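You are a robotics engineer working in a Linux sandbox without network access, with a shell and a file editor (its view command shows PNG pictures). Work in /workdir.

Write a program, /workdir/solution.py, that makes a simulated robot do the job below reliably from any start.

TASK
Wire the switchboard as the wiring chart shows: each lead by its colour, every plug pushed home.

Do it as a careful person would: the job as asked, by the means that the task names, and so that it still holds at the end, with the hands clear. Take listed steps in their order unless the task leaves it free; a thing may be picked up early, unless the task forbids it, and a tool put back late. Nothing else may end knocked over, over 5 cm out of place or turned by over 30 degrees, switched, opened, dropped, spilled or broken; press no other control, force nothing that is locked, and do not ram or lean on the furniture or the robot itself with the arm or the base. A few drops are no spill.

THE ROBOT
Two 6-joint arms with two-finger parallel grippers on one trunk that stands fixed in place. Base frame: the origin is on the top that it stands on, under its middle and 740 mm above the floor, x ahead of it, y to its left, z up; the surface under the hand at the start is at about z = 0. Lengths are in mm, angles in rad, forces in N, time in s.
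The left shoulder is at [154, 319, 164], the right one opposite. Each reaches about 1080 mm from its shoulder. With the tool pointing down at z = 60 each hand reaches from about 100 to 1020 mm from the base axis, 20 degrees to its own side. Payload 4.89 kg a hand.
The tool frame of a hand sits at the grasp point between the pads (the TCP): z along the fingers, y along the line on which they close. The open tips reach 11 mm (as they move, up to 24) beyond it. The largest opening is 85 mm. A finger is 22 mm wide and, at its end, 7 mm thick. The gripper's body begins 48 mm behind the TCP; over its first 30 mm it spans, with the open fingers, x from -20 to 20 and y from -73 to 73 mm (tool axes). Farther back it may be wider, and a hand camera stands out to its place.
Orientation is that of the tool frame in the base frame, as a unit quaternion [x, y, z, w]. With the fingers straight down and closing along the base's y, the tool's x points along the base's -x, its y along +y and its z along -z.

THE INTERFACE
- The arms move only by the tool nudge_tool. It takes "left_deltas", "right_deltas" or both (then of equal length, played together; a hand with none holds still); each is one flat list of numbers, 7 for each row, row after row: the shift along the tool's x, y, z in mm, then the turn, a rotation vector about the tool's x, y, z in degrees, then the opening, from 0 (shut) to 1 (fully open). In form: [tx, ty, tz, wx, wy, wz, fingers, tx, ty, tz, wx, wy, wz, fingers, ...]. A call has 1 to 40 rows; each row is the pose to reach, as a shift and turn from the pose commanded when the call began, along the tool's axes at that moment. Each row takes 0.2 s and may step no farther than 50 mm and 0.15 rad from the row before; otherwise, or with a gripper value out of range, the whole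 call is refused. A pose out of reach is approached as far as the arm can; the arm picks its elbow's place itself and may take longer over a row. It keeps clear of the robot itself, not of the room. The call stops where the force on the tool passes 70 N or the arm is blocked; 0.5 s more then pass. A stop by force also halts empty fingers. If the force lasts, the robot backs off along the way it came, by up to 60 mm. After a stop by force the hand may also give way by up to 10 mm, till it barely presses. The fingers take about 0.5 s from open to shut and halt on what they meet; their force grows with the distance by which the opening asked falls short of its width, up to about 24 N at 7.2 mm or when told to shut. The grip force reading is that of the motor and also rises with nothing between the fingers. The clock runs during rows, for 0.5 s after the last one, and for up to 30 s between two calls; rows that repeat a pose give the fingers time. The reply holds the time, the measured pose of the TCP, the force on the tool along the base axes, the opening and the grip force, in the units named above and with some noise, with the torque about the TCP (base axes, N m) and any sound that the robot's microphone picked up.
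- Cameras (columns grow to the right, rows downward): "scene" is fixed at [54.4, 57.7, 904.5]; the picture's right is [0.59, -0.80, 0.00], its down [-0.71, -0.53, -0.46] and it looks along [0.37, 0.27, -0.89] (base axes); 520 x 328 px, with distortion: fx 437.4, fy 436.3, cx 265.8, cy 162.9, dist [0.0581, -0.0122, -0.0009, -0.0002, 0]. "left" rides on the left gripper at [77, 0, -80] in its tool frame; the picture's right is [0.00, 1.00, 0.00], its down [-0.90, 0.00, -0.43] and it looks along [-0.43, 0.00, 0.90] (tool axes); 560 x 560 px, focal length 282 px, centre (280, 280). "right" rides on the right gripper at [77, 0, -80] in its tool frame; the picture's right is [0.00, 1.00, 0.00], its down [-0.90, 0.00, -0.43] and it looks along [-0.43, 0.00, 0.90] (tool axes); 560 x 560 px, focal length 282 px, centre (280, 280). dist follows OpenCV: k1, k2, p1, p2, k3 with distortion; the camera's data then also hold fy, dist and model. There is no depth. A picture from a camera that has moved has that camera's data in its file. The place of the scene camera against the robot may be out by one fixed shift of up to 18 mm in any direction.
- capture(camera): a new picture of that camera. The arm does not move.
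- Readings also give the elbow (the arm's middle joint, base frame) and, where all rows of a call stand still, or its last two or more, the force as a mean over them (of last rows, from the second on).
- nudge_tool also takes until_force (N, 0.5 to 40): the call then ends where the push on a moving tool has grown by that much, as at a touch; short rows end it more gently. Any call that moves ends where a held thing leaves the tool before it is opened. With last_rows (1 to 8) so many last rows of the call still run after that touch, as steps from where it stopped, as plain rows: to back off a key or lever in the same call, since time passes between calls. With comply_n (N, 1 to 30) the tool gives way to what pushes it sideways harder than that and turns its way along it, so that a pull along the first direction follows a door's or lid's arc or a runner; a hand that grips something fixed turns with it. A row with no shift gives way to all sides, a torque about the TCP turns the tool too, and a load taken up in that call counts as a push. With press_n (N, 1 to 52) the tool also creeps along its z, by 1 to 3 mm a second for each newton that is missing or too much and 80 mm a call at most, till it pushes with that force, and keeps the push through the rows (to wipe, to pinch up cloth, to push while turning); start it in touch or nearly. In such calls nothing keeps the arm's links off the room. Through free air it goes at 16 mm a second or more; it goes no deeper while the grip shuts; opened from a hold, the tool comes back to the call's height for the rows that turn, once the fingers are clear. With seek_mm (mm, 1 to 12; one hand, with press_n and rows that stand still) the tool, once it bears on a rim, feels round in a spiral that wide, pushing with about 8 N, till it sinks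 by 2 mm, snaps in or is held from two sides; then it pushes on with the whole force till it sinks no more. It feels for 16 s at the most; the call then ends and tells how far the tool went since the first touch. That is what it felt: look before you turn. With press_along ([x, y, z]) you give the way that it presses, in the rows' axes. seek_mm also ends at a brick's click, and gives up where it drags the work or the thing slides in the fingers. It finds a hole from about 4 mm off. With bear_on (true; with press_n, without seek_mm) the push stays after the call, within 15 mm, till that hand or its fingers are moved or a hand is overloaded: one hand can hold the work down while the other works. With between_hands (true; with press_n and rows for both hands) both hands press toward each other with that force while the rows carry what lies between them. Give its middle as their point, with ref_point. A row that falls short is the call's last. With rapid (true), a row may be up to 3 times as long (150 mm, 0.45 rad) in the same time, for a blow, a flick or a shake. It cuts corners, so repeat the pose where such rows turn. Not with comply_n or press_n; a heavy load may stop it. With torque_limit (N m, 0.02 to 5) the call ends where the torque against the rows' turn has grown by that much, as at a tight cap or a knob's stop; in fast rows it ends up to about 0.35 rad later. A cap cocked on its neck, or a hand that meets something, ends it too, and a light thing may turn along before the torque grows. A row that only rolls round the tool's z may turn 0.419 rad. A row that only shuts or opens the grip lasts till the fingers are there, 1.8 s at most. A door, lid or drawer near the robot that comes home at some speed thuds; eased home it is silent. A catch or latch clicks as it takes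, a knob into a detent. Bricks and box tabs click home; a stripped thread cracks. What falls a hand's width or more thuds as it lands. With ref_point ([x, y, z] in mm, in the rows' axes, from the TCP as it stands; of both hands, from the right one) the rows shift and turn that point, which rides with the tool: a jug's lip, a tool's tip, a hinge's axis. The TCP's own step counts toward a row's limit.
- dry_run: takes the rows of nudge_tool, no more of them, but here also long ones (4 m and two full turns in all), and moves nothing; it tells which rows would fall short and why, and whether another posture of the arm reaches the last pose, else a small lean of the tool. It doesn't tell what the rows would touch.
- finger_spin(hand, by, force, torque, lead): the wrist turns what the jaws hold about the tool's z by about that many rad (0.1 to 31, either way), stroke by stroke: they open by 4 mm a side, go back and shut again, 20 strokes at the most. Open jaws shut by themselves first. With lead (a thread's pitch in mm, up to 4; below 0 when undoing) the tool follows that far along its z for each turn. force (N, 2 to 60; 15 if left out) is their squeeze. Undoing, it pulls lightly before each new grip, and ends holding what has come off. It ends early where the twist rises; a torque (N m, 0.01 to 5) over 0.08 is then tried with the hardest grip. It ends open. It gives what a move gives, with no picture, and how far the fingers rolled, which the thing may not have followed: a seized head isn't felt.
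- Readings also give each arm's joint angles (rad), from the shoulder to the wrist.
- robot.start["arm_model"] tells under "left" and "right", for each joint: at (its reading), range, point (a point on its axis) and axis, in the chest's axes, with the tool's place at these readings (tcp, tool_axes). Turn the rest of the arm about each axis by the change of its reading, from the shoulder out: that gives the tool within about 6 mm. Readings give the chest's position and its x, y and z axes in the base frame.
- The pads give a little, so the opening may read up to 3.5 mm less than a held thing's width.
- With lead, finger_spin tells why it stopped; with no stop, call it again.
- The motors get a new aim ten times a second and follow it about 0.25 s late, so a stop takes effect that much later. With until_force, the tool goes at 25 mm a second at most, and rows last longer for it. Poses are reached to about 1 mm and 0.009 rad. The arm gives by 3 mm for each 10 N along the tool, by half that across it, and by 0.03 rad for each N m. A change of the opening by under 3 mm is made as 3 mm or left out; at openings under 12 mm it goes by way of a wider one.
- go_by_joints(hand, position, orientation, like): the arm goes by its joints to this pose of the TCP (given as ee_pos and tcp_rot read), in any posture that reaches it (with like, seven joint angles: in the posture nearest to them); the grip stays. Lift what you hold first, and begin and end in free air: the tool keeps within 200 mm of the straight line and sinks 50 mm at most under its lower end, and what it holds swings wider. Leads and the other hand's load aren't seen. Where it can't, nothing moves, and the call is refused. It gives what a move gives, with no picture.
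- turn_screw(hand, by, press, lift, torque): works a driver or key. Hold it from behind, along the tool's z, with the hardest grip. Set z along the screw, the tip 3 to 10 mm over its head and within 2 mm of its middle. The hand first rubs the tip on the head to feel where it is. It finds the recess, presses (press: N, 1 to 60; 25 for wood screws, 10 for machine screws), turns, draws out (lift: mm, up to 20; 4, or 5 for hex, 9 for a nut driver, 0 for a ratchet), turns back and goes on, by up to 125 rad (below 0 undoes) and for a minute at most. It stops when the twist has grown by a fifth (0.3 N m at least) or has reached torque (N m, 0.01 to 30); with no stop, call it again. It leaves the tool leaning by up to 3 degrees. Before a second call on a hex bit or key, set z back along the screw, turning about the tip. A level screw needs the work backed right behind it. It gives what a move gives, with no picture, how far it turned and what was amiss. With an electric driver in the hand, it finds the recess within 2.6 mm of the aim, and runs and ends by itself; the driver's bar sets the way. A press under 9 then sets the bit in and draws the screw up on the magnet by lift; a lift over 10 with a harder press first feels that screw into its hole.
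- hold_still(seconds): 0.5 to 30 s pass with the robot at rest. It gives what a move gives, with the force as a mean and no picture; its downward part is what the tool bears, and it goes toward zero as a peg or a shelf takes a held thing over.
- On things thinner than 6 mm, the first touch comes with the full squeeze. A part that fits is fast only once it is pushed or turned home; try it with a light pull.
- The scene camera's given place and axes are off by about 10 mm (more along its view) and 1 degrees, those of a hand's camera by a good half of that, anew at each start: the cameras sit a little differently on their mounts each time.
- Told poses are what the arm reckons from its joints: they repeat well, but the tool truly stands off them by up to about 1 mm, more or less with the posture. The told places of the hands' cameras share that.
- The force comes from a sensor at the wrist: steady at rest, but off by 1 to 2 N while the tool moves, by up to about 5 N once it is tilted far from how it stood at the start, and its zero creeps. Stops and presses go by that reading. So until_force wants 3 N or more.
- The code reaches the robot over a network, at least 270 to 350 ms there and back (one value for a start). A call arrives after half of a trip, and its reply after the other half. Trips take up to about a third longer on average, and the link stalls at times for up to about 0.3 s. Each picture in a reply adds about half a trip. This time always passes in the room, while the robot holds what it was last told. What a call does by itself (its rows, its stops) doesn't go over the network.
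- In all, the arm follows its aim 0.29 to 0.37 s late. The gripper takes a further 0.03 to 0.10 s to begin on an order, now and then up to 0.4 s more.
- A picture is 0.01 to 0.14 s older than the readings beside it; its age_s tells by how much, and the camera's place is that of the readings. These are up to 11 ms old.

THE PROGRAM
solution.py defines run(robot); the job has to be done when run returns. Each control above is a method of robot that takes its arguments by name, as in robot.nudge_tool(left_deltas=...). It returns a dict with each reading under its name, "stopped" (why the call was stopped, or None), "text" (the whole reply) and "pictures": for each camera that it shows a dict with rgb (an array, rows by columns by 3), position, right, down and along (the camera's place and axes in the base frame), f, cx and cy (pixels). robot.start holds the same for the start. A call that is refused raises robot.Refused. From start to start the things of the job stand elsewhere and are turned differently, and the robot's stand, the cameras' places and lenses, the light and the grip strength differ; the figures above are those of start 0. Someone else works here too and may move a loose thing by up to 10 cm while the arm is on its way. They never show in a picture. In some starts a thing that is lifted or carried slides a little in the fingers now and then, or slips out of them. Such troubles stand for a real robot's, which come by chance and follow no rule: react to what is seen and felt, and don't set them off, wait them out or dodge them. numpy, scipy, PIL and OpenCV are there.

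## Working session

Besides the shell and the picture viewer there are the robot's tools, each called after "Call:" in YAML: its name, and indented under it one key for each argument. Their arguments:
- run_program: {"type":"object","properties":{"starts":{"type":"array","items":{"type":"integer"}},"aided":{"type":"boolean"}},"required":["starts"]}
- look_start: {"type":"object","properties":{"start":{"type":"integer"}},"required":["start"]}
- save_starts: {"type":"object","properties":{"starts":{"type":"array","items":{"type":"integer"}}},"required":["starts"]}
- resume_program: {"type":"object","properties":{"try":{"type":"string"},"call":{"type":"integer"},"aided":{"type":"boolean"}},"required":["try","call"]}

Start 0 reads:
time: 0.0
left_ee_pos: [309.0, 468.4, 326.1]
left_tcp_rot: [-0.001, 1.0, 0.002, 0.003]
left_contact_force: [0.0, 0.0, 0.0]
left_wrist_torque: [0.0, 0.0, 0.0]
left_width: 85.2
left_finger_force: 0.1
left_joint angles: [-0.75, -0.691, 0.0, 2.066, 1.381, 1.571, -0.749]
left_elbow: [-133.0, 230.1, 490.8]
right_ee_pos: [388.4, 13.7, 363.4]
right_tcp_rot: [0.0, 1.0, 0.001, 0.001]
right_contact_force: [0.0, 0.0, 0.0]
right_wrist_torque: [0.0, 0.0, 0.0]
right_width: 85.2
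right_finger_force: 0.1
right_joint angles: [0.674, 0.084, 0.0, 1.443, 1.527, 1.571, 0.674]
right_elbow: [83.1, -391.9, 587.9]
chest position: [0.0, -0.0, 164.1]
chest axes: [[1.0, -0.0002, 0.0], [0.0002, 1.0, 0.0], [0.0, 0.0, 1.0]]
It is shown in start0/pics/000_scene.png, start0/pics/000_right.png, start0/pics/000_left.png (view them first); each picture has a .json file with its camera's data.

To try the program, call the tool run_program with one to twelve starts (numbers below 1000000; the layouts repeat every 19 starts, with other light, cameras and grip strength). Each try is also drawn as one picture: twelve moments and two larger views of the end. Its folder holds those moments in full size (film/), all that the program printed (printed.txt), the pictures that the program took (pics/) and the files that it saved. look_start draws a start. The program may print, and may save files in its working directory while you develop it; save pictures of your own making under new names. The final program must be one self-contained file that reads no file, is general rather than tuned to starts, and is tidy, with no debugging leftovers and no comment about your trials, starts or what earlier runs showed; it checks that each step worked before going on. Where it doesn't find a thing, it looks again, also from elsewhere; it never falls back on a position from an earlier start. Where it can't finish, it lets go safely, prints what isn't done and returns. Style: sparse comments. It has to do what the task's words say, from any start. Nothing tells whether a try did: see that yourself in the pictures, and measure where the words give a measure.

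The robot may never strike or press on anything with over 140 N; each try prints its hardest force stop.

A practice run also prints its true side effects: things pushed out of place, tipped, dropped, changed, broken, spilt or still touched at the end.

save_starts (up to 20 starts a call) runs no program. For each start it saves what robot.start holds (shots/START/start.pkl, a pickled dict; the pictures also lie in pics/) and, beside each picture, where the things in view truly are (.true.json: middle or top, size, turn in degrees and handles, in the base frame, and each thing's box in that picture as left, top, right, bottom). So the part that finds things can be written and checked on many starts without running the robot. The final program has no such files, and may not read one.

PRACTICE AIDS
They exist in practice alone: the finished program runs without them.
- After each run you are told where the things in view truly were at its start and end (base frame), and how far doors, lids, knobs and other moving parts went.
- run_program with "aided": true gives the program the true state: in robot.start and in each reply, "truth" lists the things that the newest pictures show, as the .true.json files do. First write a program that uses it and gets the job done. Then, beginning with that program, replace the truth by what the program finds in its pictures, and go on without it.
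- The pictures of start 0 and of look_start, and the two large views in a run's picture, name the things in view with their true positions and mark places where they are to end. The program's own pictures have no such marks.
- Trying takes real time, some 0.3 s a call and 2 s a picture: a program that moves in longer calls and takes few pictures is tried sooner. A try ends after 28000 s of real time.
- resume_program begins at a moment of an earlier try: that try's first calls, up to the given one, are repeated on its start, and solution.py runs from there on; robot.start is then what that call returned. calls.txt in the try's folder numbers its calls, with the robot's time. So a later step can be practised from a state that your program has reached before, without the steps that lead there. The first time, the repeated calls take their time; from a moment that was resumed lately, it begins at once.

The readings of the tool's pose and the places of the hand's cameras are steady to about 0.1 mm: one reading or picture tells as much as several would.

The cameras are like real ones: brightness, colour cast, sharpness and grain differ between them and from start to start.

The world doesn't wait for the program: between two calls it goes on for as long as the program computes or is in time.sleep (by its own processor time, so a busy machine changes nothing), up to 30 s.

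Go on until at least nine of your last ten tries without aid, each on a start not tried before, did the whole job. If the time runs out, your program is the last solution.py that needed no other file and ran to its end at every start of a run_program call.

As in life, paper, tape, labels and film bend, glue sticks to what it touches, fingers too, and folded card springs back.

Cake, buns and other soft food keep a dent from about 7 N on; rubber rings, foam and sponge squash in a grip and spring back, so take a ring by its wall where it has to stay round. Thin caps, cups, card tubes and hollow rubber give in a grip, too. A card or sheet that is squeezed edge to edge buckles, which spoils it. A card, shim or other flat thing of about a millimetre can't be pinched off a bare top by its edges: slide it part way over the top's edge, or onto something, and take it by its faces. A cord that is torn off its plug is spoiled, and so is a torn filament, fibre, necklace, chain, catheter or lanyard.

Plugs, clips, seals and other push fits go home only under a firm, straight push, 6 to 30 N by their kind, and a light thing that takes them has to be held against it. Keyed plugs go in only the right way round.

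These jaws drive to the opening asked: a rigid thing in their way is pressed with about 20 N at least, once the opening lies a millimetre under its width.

```bash
cd /workdir; ls -laR . | head -50; cat start0/pics/*.json; nproc; free -g; python3 -c "import cv2, scipy, numpy; print(cv2.__version__, scipy.__version__, numpy.__version__)"
```

```text
.:
total 16
drwxr-xr-x  4 agent agent 4096 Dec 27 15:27 .
drwxr-xr-x 22 root  root  4096 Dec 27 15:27 ..
drwxr-xr-x  2 agent agent 4096 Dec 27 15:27 pics
drwxr-xr-x  3 agent agent 4096 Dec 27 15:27 start0

./pics:
total 8
drwxr-xr-x 2 agent agent 4096 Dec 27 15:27 .
drwxr-xr-x 4 agent agent 4096 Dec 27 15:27 ..

./start0:
total 12
drwxr-xr-x 3 agent agent 4096 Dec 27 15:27 .
drwxr-xr-x 4 agent agent 4096 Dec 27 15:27 ..
drwxr-xr-x 2 agent agent 4096 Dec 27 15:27 pics

./start0/pics:
total 1272
drwxr-xr-x 2 agent agent   4096 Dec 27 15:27 .
drwxr-xr-x 3 agent agent   4096 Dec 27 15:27 ..
-rw-r--r-- 1 agent agent    192 Jan  1  1970 000_left.json
-rw-r--r-- 1 agent agent 482321 Jan  1  1970 000_left.png
-rw-r--r-- 1 agent agent    190 Jan  1  1970 000_right.json
-rw-r--r-- 1 agent agent 513488 Jan  1  1970 000_right.png
-rw-r--r-- 1 agent agent    273 Jan  1  1970 000_scene.json
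-rw-r--r-- 1 agent agent 279382 Jan  1  1970 000_scene.png
{"position": [231.8, 468.7, 406.0], "right": [-0.0015, 1.0, 0.0036], "down": [0.9011, -0.0002, 0.4336], "along": [0.4336, 0.0039, -0.9011], "f": 282.3, "cx": 280.0, "cy": 280.0, "age_s": 0.02}{"position": [311.5, 14.9, 442.0], "right": [0.0001, 1.0, 0.001], "down": [0.9024, -0.0005, 0.4308], "along": [0.4308, 0.0008, -0.9024], "f": 282.3, "cx": 280.0, "cy": 280.0, "age_s": 0.047}{"position": [54.4, 57.7, 904.5], "right": [0.5935, -0.8048, 0.0], "down": [-0.7134, -0.5261, -0.4628], "along": [0.3725, 0.2747, -0.8864], "f": 437.4, "cx": 265.8, "cy": 162.9, "fy": 436.3, "dist": [0.0581, -0.0122, -0.0009, -0.0002, 0], "model": "radial", "age_s": 0.034}2
               total        used        free      shared  buff/cache   available
Mem:               3           0           3           0           0           3
Swap:              0           0           0
4.12.0 1.16.1 2.3.5
```

View /workdir/start0/pics/000_scene.png

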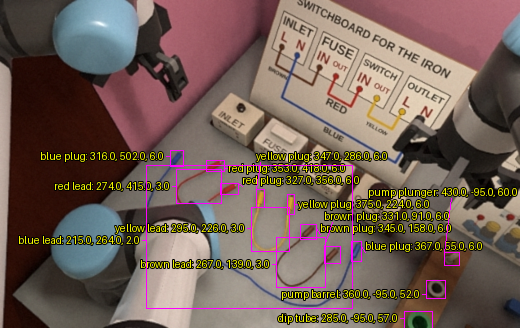

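View /workdir/start0/pics/000_right.png

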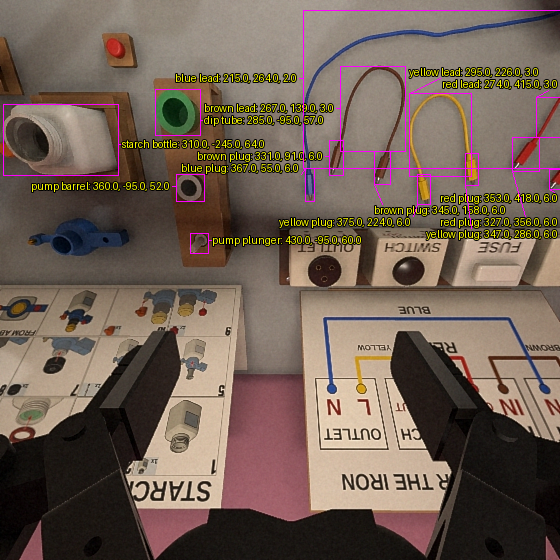

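View /workdir/start0/pics/000_left.png

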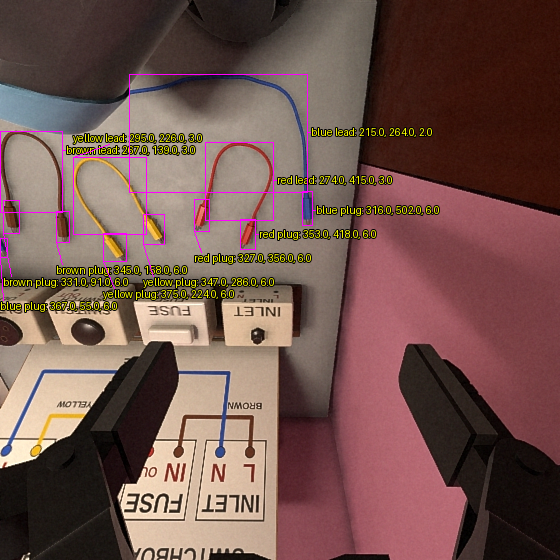

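Call:
save_starts:
  starts: [0,1,2,3,4,5,6,7,8,9,10,11,12,13,14,15,16,17,18]

```text
shots/0: start.pkl, pics/000_scene.true.json, pics/000_right.true.json, pics/000_left.true.json
shots/1: start.pkl, pics/000_scene.true.json, pics/000_right.true.json, pics/000_left.true.json
shots/2: start.pkl, pics/000_scene.true.json, pics/000_right.true.json, pics/000_left.true.json
shots/3: start.pkl, pics/000_scene.true.json, pics/000_right.true.json, pics/000_left.true.json
shots/4: start.pkl, pics/000_scene.true.json, pics/000_right.true.json, pics/000_left.true.json
shots/5: start.pkl, pics/000_scene.true.json, pics/000_right.true.json, pics/000_left.true.json
shots/6: start.pkl, pics/000_scene.true.json, pics/000_right.true.json, pics/000_left.true.json
shots/7: start.pkl, pics/000_scene.true.json, pics/000_right.true.json, pics/000_left.true.json
shots/8: start.pkl, pics/000_scene.true.json, pics/000_right.true.json, pics/000_left.true.json
shots/9: start.pkl, pics/000_scene.true.json, pics/000_right.true.json, pics/000_left.true.json
shots/10: start.pkl, pics/000_scene.true.json, pics/000_right.true.json, pics/000_left.true.json
shots/11: start.pkl, pics/000_scene.true.json, pics/000_right.true.json, pics/000_left.true.json
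shots/12: start.pkl, pics/000_scene.true.json, pics/000_right.true.json, pics/000_left.true.json
shots/13: start.pkl, pics/000_scene.true.json, pics/000_right.true.json, pics/000_left.true.json
shots/14: start.pkl, pics/000_scene.true.json, pics/000_right.true.json, pics/000_left.true.json
shots/15: start.pkl, pics/000_scene.true.json, pics/000_right.true.json, pics/000_left.true.json
shots/16: start.pkl, pics/000_scene.true.json, pics/000_right.true.json, pics/000_left.true.json
shots/17: start.pkl, pics/000_scene.true.json, pics/000_right.true.json, pics/000_left.true.json
shots/18: start.pkl, pics/000_scene.true.json, pics/000_right.true.json, pics/000_left.true.json
```

Call:
look_start:
  start: 1

```text
time: 0.0
left_ee_pos: [376.5, 415.7, 317.7]
left_tcp_rot: [0.001, 1.0, 0.0, 0.0]
left_contact_force: [0.0, 0.0, 0.0]
left_wrist_torque: [0.0, 0.0, 0.0]
left_width: 85.2
left_finger_force: 0.0
left_joint angles: [-0.424, -0.503, 0.0, 2.014, 1.513, 1.571, -0.424]
left_elbow: [-124.1, 328.9, 535.9]
right_ee_pos: [472.1, 49.4, 275.7]
right_tcp_rot: [0.0, 1.0, 0.0, 0.001]
right_contact_force: [0.0, 0.0, 0.0]
right_wrist_torque: [0.0, 0.0, 0.0]
right_width: 85.2
right_finger_force: 0.1
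right_joint angles: [0.634, 0.29, 0.0, 1.419, 1.71, 1.571, 0.634]
right_elbow: [153.9, -342.0, 570.9]
chest position: [0.1, -0.0, 164.0]
chest axes: [[1.0, -0.0002, 0.0], [0.0002, 1.0, 0.0], [0.0, 0.0, 1.0]]
pictures: runs/002_start1/pics/000_scene.png, runs/002_start1/pics/000_right.png, runs/002_start1/pics/000_left.png
```

```bash
cd /workdir; ls -R shots/0; for f in shots/0/pics/*.true.json; do echo $f; cat $f; echo; done; python3 -c "
import pickle
s=pickle.load(open('shots/0/start.pkl','rb'))
for k,v in s.items():
    if k=='pictures':
        for c,p in v.items(): print(c,{a:(b if a!='rgb' else b.shape) for a,b in p.items()})
    else: print(k,':',v)
"
```

```text
shots/0:
pics
start.pkl

shots/0/pics:
000_left.json
000_left.png
000_left.true.json
000_right.json
000_right.png
000_right.true.json
000_scene.json
000_scene.png
000_scene.true.json
shots/0/pics/000_left.true.json
{"time_s": 0.0, "things": [{"name": "brown lead", "centre": [267.0, 139.0, 3.0], "corners": [[324.0, 162.0, 6.0], [241.0, 168.0, 2.0], [229.0, 127.0, 2.0], [311.0, 95.0, 6.0]], "top_z": 6.0, "box": [0, 131, 62, 212]}, {"name": "brown plug", "centre": [345.0, 158.0, 6.0], "size": [12.0, 12.0, 46.0], "yaw": -101.0, "tilt": 90, "foot_top_z": [0.0, 12.0], "box": [56, 211, 69, 242]}, {"name": "brown plug", "centre": [331.0, 91.0, 6.0], "size": [12.0, 12.0, 46.0], "yaw": -101.0, "tilt": 90, "foot_top_z": [0.0, 12.0], "box": [3, 200, 19, 233]}, {"name": "red lead", "centre": [274.0, 415.0, 3.0], "corners": [[334.0, 426.0, 6.0], [262.0, 452.0, 2.0], [238.0, 402.0, 2.0], [308.0, 364.0, 6.0]], "top_z": 6.0, "box": [205, 142, 273, 220]}, {"name": "red plug", "centre": [353.0, 418.0, 6.0], "size": [12.0, 12.0, 46.0], "yaw": -113.0, "tilt": 90, "foot_top_z": [0.0, 12.0], "box": [240, 219, 255, 249]}, {"name":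 "red plug", "centre": [327.0, 356.0, 6.0], "size": [12.0, 12.0, 46.0], "yaw": -113.0, "tilt": 90, "foot_top_z": [0.0, 12.0], "box": [194, 199, 209, 231]}, {"name": "yellow lead", "centre": [295.0, 226.0, 3.0], "corners": [[356.0, 216.0, 6.0], [328.0, 278.0, 6.0], [257.0, 234.0, 2.0], [281.0, 192.0, 2.0]], "top_z": 6.0, "box": [73, 157, 146, 234]}, {"name": "yellow plug", "centre": [347.0, 286.0, 6.0], "size": [12.0, 12.0, 46.0], "yaw": -66.0, "tilt": 90, "foot_top_z": [0.0, 12.0], "box": [143, 214, 164, 244]}, {"name": "yellow plug", "centre": [375.0, 224.0, 6.0], "size": [12.0, 12.0, 46.0], "yaw": -66.0, "tilt": 90, "foot_top_z": [0.0, 12.0], "box": [103, 233, 126, 261]}, {"name": "blue lead", "centre": [215.0, 264.0, 2.0], "corners": [[347.0, 52.0, 6.0], [296.0, 500.0, 6.0], [182.0, 469.0, 2.0], [231.0, 60.0, 2.0]], "top_z": 6.0, "box": [129, 74, 307, 192]}, {"name": "blue plug", "centre": [316.0, 502.0, 6.0], "size": [12.0, 12.0, 46.0], "yaw": -84.0, "tilt": 90, "foot_top_z": [0.0, 12.0], "box": [302, 191, 312, 225]}, {"name": "blue plug", "centre": [367.0, 55.0, 6.0], "size": [12.0, 12.0, 46.0], "yaw": -83.0, "tilt": 90, "foot_top_z": [0.0, 12.0], "box": [0, 238, 7, 257]}, {"name": "pump plunger", "centre": [430.0, -95.0, 60.0], "size": [16.0, 16.0, 108.0], "yaw": -90.0, "tilt": 0, "foot_top_z": [6.0, 114.0]}, {"name": "pump barrel", "centre": [360.0, -95.0, 52.0], "size": [30.0, 30.0, 91.0], "yaw": -90.0, "tilt": 0, "foot_top_z": [6.0, 97.0]}, {"name": "dip tube", "centre": [285.0, -95.0, 57.0], "size": [40.0, 40.0, 103.0], "yaw": -90.0, "tilt": 0, "foot_top_z": [6.0, 109.0]}, {"name": "starch bottle", "centre": [310.0, -245.0, 64.0], "size": [72.0, 72.0, 115.0], "yaw": -90.0, "tilt": 0, "foot_top_z": [6.0, 121.0]}]}
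shots/0/pics/000_right.true.json
{"time_s": 0.0, "things": [{"name": "brown lead", "centre": [267.0, 139.0, 3.0], "corners": [[324.0, 162.0, 6.0], [241.0, 168.0, 2.0], [229.0, 127.0, 2.0], [311.0, 95.0, 6.0]], "top_z": 6.0, "box": [340, 66, 405, 151]}, {"name": "brown plug", "centre": [345.0, 158.0, 6.0], "size": [12.0, 12.0, 46.0], "yaw": -101.0, "tilt": 90, "foot_top_z": [0.0, 12.0], "box": [374, 151, 390, 184]}, {"name": "brown plug", "centre": [331.0, 91.0, 6.0], "size": [12.0, 12.0, 46.0], "yaw": -101.0, "tilt": 90, "foot_top_z": [0.0, 12.0], "box": [329, 140, 343, 175]}, {"name": "red lead", "centre": [274.0, 415.0, 3.0], "corners": [[334.0, 426.0, 6.0], [262.0, 452.0, 2.0], [238.0, 402.0, 2.0], [308.0, 364.0, 6.0]], "top_z": 6.0, "box": [536, 97, 560, 137]}, {"name": "red plug", "centre": [353.0, 418.0, 6.0], "size": [12.0, 12.0, 46.0], "yaw": -113.0, "tilt": 90, "foot_top_z": [0.0, 12.0], "box": [549, 169, 560, 189]}, {"name": "red plug", "centre": [327.0, 356.0, 6.0], "size": [12.0, 12.0, 46.0], "yaw": -113.0, "tilt": 90, "foot_top_z": [0.0, 12.0], "box": [512, 137, 539, 171]}, {"name": "yellow lead", "centre": [295.0, 226.0, 3.0], "corners": [[356.0, 216.0, 6.0], [328.0, 278.0, 6.0], [257.0, 234.0, 2.0], [281.0, 192.0, 2.0]], "top_z": 6.0, "box": [409, 93, 471, 176]}, {"name": "yellow plug", "centre": [347.0, 286.0, 6.0], "size": [12.0, 12.0, 46.0], "yaw": -66.0, "tilt": 90, "foot_top_z": [0.0, 12.0], "box": [465, 153, 478, 185]}, {"name": "yellow plug", "centre": [375.0, 224.0, 6.0], "size": [12.0, 12.0, 46.0], "yaw": -66.0, "tilt": 90, "foot_top_z": [0.0, 12.0], "box": [417, 174, 430, 204]}, {"name": "blue lead", "centre": [215.0, 264.0, 2.0], "corners": [[347.0, 52.0, 6.0], [296.0, 500.0, 6.0], [182.0, 469.0, 2.0], [231.0, 60.0, 2.0]], "top_z": 6.0, "box": [303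, 10, 560, 168]}, {"name": "blue plug", "centre": [316.0, 502.0, 6.0], "size": [12.0, 12.0, 46.0], "yaw": -84.0, "tilt": 90, "foot_top_z": [0.0, 12.0]}, {"name": "blue plug", "centre": [367.0, 55.0, 6.0], "size": [12.0, 12.0, 46.0], "yaw": -83.0, "tilt": 90, "foot_top_z": [0.0, 12.0], "box": [305, 168, 314, 201]}, {"name": "pump plunger", "centre": [430.0, -95.0, 60.0], "size": [16.0, 16.0, 108.0], "yaw": -90.0, "tilt": 0, "foot_top_z": [6.0, 114.0], "box": [190, 233, 208, 253]}, {"name": "pump barrel", "centre": [360.0, -95.0, 52.0], "size": [30.0, 30.0, 91.0], "yaw": -90.0, "tilt": 0, "foot_top_z": [6.0, 97.0], "box": [176, 174, 204, 201]}, {"name": "dip tube", "centre": [285.0, -95.0, 57.0], "size": [40.0, 40.0, 103.0], "yaw": -90.0, "tilt": 0, "foot_top_z": [6.0, 109.0], "box": [155, 89, 200, 135]}, {"name": "starch bottle", "centre": [310.0, -245.0, 64.0], "size": [72.0, 72.0, 115.0], "yaw": -90.0, "tilt": 0, "foot_top_z": [6.0, 121.0], "box": [3, 104, 118, 175]}]}
shots/0/pics/000_scene.true.json
{"time_s": 0.0, "things": [{"name": "brown lead", "centre": [267.0, 139.0, 3.0], "corners": [[324.0, 162.0, 6.0], [241.0, 168.0, 2.0], [229.0, 127.0, 2.0], [311.0, 95.0, 6.0]], "top_z": 6.0, "box": [276, 237, 325, 287]}, {"name": "brown plug", "centre": [345.0, 158.0, 6.0], "size": [12.0, 12.0, 46.0], "yaw": -101.0, "tilt": 90, "foot_top_z": [0.0, 12.0], "box": [300, 224, 316, 239]}, {"name": "brown plug", "centre": [331.0, 91.0, 6.0], "size": [12.0, 12.0, 46.0], "yaw": -101.0, "tilt": 90, "foot_top_z": [0.0, 12.0], "box": [324, 246, 340, 263]}, {"name": "red lead", "centre": [274.0, 415.0, 3.0], "corners": [[334.0, 426.0, 6.0], [262.0, 452.0, 2.0], [238.0, 402.0, 2.0], [308.0, 364.0, 6.0]], "top_z": 6.0, "box": [176, 169, 221, 203]}, {"name": "red plug", "centre": [353.0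, 418.0, 6.0], "size": [12.0, 12.0, 46.0], "yaw": -113.0, "tilt": 90, "foot_top_z": [0.0, 12.0], "box": [206, 160, 224, 171]}, {"name": "red plug", "centre": [327.0, 356.0, 6.0], "size": [12.0, 12.0, 46.0], "yaw": -113.0, "tilt": 90, "foot_top_z": [0.0, 12.0], "box": [220, 183, 238, 194]}, {"name": "yellow lead", "centre": [295.0, 226.0, 3.0], "corners": [[356.0, 216.0, 6.0], [328.0, 278.0, 6.0], [257.0, 234.0, 2.0], [281.0, 192.0, 2.0]], "top_z": 6.0, "box": [251, 207, 289, 251]}, {"name": "yellow plug", "centre": [347.0, 286.0, 6.0], "size": [12.0, 12.0, 46.0], "yaw": -66.0, "tilt": 90, "foot_top_z": [0.0, 12.0], "box": [256, 189, 264, 207]}, {"name": "yellow plug", "centre": [375.0, 224.0, 6.0], "size": [12.0, 12.0, 46.0], "yaw": -66.0, "tilt": 90, "foot_top_z": [0.0, 12.0], "box": [287, 194, 294, 214]}, {"name": "blue lead", "centre": [215.0, 264.0, 2.0], "corners": [[347.0, 52.0, 6.0], [296.0, 500.0, 6.0], [182.0, 469.0, 2.0], [231.0, 60.0, 2.0]], "top_z": 6.0, "box": [146, 165, 352, 308]}, {"name": "blue plug", "centre": [316.0, 502.0, 6.0], "size": [12.0, 12.0, 46.0], "yaw": -84.0, "tilt": 90, "foot_top_z": [0.0, 12.0], "box": [170, 150, 183, 166]}, {"name": "blue plug", "centre": [367.0, 55.0, 6.0], "size": [12.0, 12.0, 46.0], "yaw": -83.0, "tilt": 90, "foot_top_z": [0.0, 12.0], "box": [351, 241, 361, 261]}, {"name": "pump plunger", "centre": [430.0, -95.0, 60.0], "size": [16.0, 16.0, 108.0], "yaw": -90.0, "tilt": 0, "foot_top_z": [6.0, 114.0], "box": [444, 252, 459, 265]}, {"name": "pump barrel", "centre": [360.0, -95.0, 52.0], "size": [30.0, 30.0, 91.0], "yaw": -90.0, "tilt": 0, "foot_top_z": [6.0, 97.0], "box": [426, 280, 445, 298]}, {"name": "dip tube", "centre": [285.0, -95.0, 57.0], "size": [40.0, 40.0, 103.0], "yaw": -90.0, "tilt": 0, "foot_top_z": [6.0, 109.0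], "box": [404, 311, 432, 330]}, {"name": "starch bottle", "centre": [310.0, -245.0, 64.0], "size": [72.0, 72.0, 115.0], "yaw": -90.0, "tilt": 0, "foot_top_z": [6.0, 121.0]}]}
stopped : None
text : time: 0.0
left_ee_pos: [309.0, 468.4, 326.1]
left_tcp_rot: [-0.001, 1.0, 0.002, 0.003]
left_contact_force: [0.0, 0.0, 0.0]
left_wrist_torque: [0.0, 0.0, 0.0]
left_width: 85.2
left_finger_force: 0.1
left_joint angles: [-0.75, -0.691, 0.0, 2.066, 1.381, 1.571, -0.749]
left_elbow: [-133.0, 230.1, 490.8]
right_ee_pos: [388.4, 13.7, 363.4]
right_tcp_rot: [0.0, 1.0, 0.001, 0.001]
right_contact_force: [0.0, 0.0, 0.0]
right_wrist_torque: [0.0, 0.0, 0.0]
right_width: 85.2
right_finger_force: 0.1
right_joint angles: [0.674, 0.084, 0.0, 1.443, 1.527, 1.571, 0.674]
right_elbow: [83.1, -391.9, 587.9]
chest position: [0.0, -0.0, 164.1]
chest axes: [[1.0, -0.0002, 0.0], [0.0002, 1.0, 0.0], [0.0, 0.0, 1.0]]
time : 0.0
left_ee_pos : [309.0, 468.4, 326.1]
left_tcp_rot : [-0.001, 1.0, 0.002, 0.003]
left_contact_force : [0.0, 0.0, 0.0]
left_wrist_torque : [0.0, 0.0, 0.0]
left_width : 85.2
left_finger_force : 0.1
left_joint angles : [-0.75, -0.691, 0.0, 2.066, 1.381, 1.571, -0.749]
left_elbow : [-133.0, 230.1, 490.8]
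right_ee_pos : [388.4, 13.7, 363.4]
right_tcp_rot : [0.0, 1.0, 0.001, 0.001]
right_contact_force : [0.0, 0.0, 0.0]
right_wrist_torque : [0.0, 0.0, 0.0]
right_width : 85.2
right_finger_force : 0.1
right_joint angles : [0.674, 0.084, 0.0, 1.443, 1.527, 1.571, 0.674]
right_elbow : [83.1, -391.9, 587.9]
chest position : [0.0, -0.0, 164.1]
chest axes : [[1.0, -0.0002, 0.0], [0.0002, 1.0, 0.0], [0.0, 0.0, 1.0]]
scene {'position': array([ 54.4,  57.7, 904.5]), 'right': array([ 0.5935, -0.8048,  0.    ]), 'down': array([-0.7134, -0.5261, -0.4628]), 'along': array([ 0.3725,  0.2747, -0.8864]), 'f': 437.4, 'cx': 265.8, 'cy': 162.9, 'fy': 436.3, 'dist': array([ 0.0581, -0.0122, -0.0009, -0.0002,  0.    ]), 'model': 'radial', 'age_s': 0.034, 'rgb': (328, 520, 3)}
right {'position': array([311.5,  14.9, 442. ]), 'right': array([1.e-04, 1.e+00, 1.e-03]), 'down': array([ 9.024e-01, -5.000e-04,  4.308e-01]), 'along': array([ 4.308e-01,  8.000e-04, -9.024e-01]), 'f': 282.3, 'cx': 280.0, 'cy': 280.0, 'age_s': 0.047, 'rgb': (560, 560, 3)}
left {'position': array([231.8, 468.7, 406. ]), 'right': array([-0.0015,  1.    ,  0.0036]), 'down': array([ 9.011e-01, -2.000e-04,  4.336e-01]), 'along': array([ 0.4336,  0.0039, -0.9011]), 'f': 282.3, 'cx': 280.0, 'cy': 280.0, 'age_s': 0.02, 'rgb': (560, 560, 3)}
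arm_model : {'left': {'at': [-0.75032, -0.69185, 0.0, 2.06699, 1.38143, 1.57027, -0.7491], 'range': [[-2.96706, 2.96706], [-1.65806, 1.95477], [0.0, 0.0], [0.03491, 2.86234], [-1.15192, 4.76475], [-2.96706, 2.96706], [-3.05433, 3.05433]], 'point': [[60.0, 420.0, 0.0], [154.1, 319.1, 0.0], [154.1, 319.1, 0.0], [-133.5, 230.0, 327.3], [147.7, 492.2, 403.5], [234.3, 399.3, 403.5], [307.9, 467.9, 304.1]], 'axis': [[0.0, 0.0, -1.0], [-0.6819, 0.7314, 0.0], [0.0, 0.0, 0.0], [-0.6819, 0.7314, 0.0], [0.6819, -0.7314, 0.0], [0.7314, 0.6819, 0.0062], [-0.0049, -0.0038, 1.0]], 'slides': [False, False, False, False, False, False, False], 'tcp': [308.6, 468.4, 162.1], 'tool_axes': [[-1.0, -0.0014, -0.0049], [-0.0014, 1.0, 0.0038], [0.0049, 0.0038, -1.0]]}, 'right': {'at': [0.67422, 0.08343, 0.0, 1.44251, 1.52804, 1.57115, 0.6744], 'range': [[-2.96706, 2.96706], [-1.65806, 1.95477], [0.0, 0.0], [0.03491, 2.86234], [-1.15192, 4.76475], [-2.96706, 2.96706], [-3.05433, 3.05433]], 'point': [[60.0, -420.0, 0.0], [-26.2, -312.2, 0.0], [-26.2, -312.2, 0.0], [83.3, -392.4, 423.6], [389.2, -148.0, 441.1], [309.9, -48.8, 441.1], [388.2, 13.8, 341.3]], 'axis': [[0.0, 0.0, 1.0], [-0.6243, 0.7812, 0.0], [0.0, 0.0, 0.0], [-0.6243, 0.7812, 0.0], [0.6243, -0.7812, 0.0], [-0.7812, -0.6243, -0.0021], [0.0018, 0.0011, -1.0]], 'slides': [False, False, False, False, False, False, False], 'tcp': [388.5, 13.9, 199.3], 'tool_axes': [[-1.0, 0.0003, -0.0018], [0.0003, 1.0, 0.0011], [0.0018, 0.0011, -1.0]]}}
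```

```bash
cd /workdir; mkdir -p v; python3 -c "
import cv2, numpy as np
for name,rng in (('a',range(0,9)),('b',range(9,18))):
    ims=[cv2.imread(f'shots/{i}/pics/000_scene.png') for i in rng]
    print([i.shape for i in ims])
    ims=[cv2.resize(i,(520,328)) for i in ims]
    rows=[np.hstack(ims[k:k+3]) for k in (0,3,6)]
    cv2.imwrite(f'v/scenes_{name}.png',np.vstack(rows))
im=cv2.imread('shots/0/pics/000_scene.png'); cv2.imwrite('v/s0.png',cv2.resize(im,None,fx=3,fy=3,interpolation=cv2.INTER_CUBIC))
"
```

```text
[(328, 520, 3), (328, 520, 3), (328, 520, 3), (328, 520, 3), (328, 520, 3), (328, 520, 3), (328, 520, 3), (328, 520, 3), (328, 520, 3)]
[(328, 520, 3), (328, 520, 3), (328, 520, 3), (328, 520, 3), (328, 520, 3), (328, 520, 3), (328, 520, 3), (328, 520, 3), (328, 520, 3)]
```

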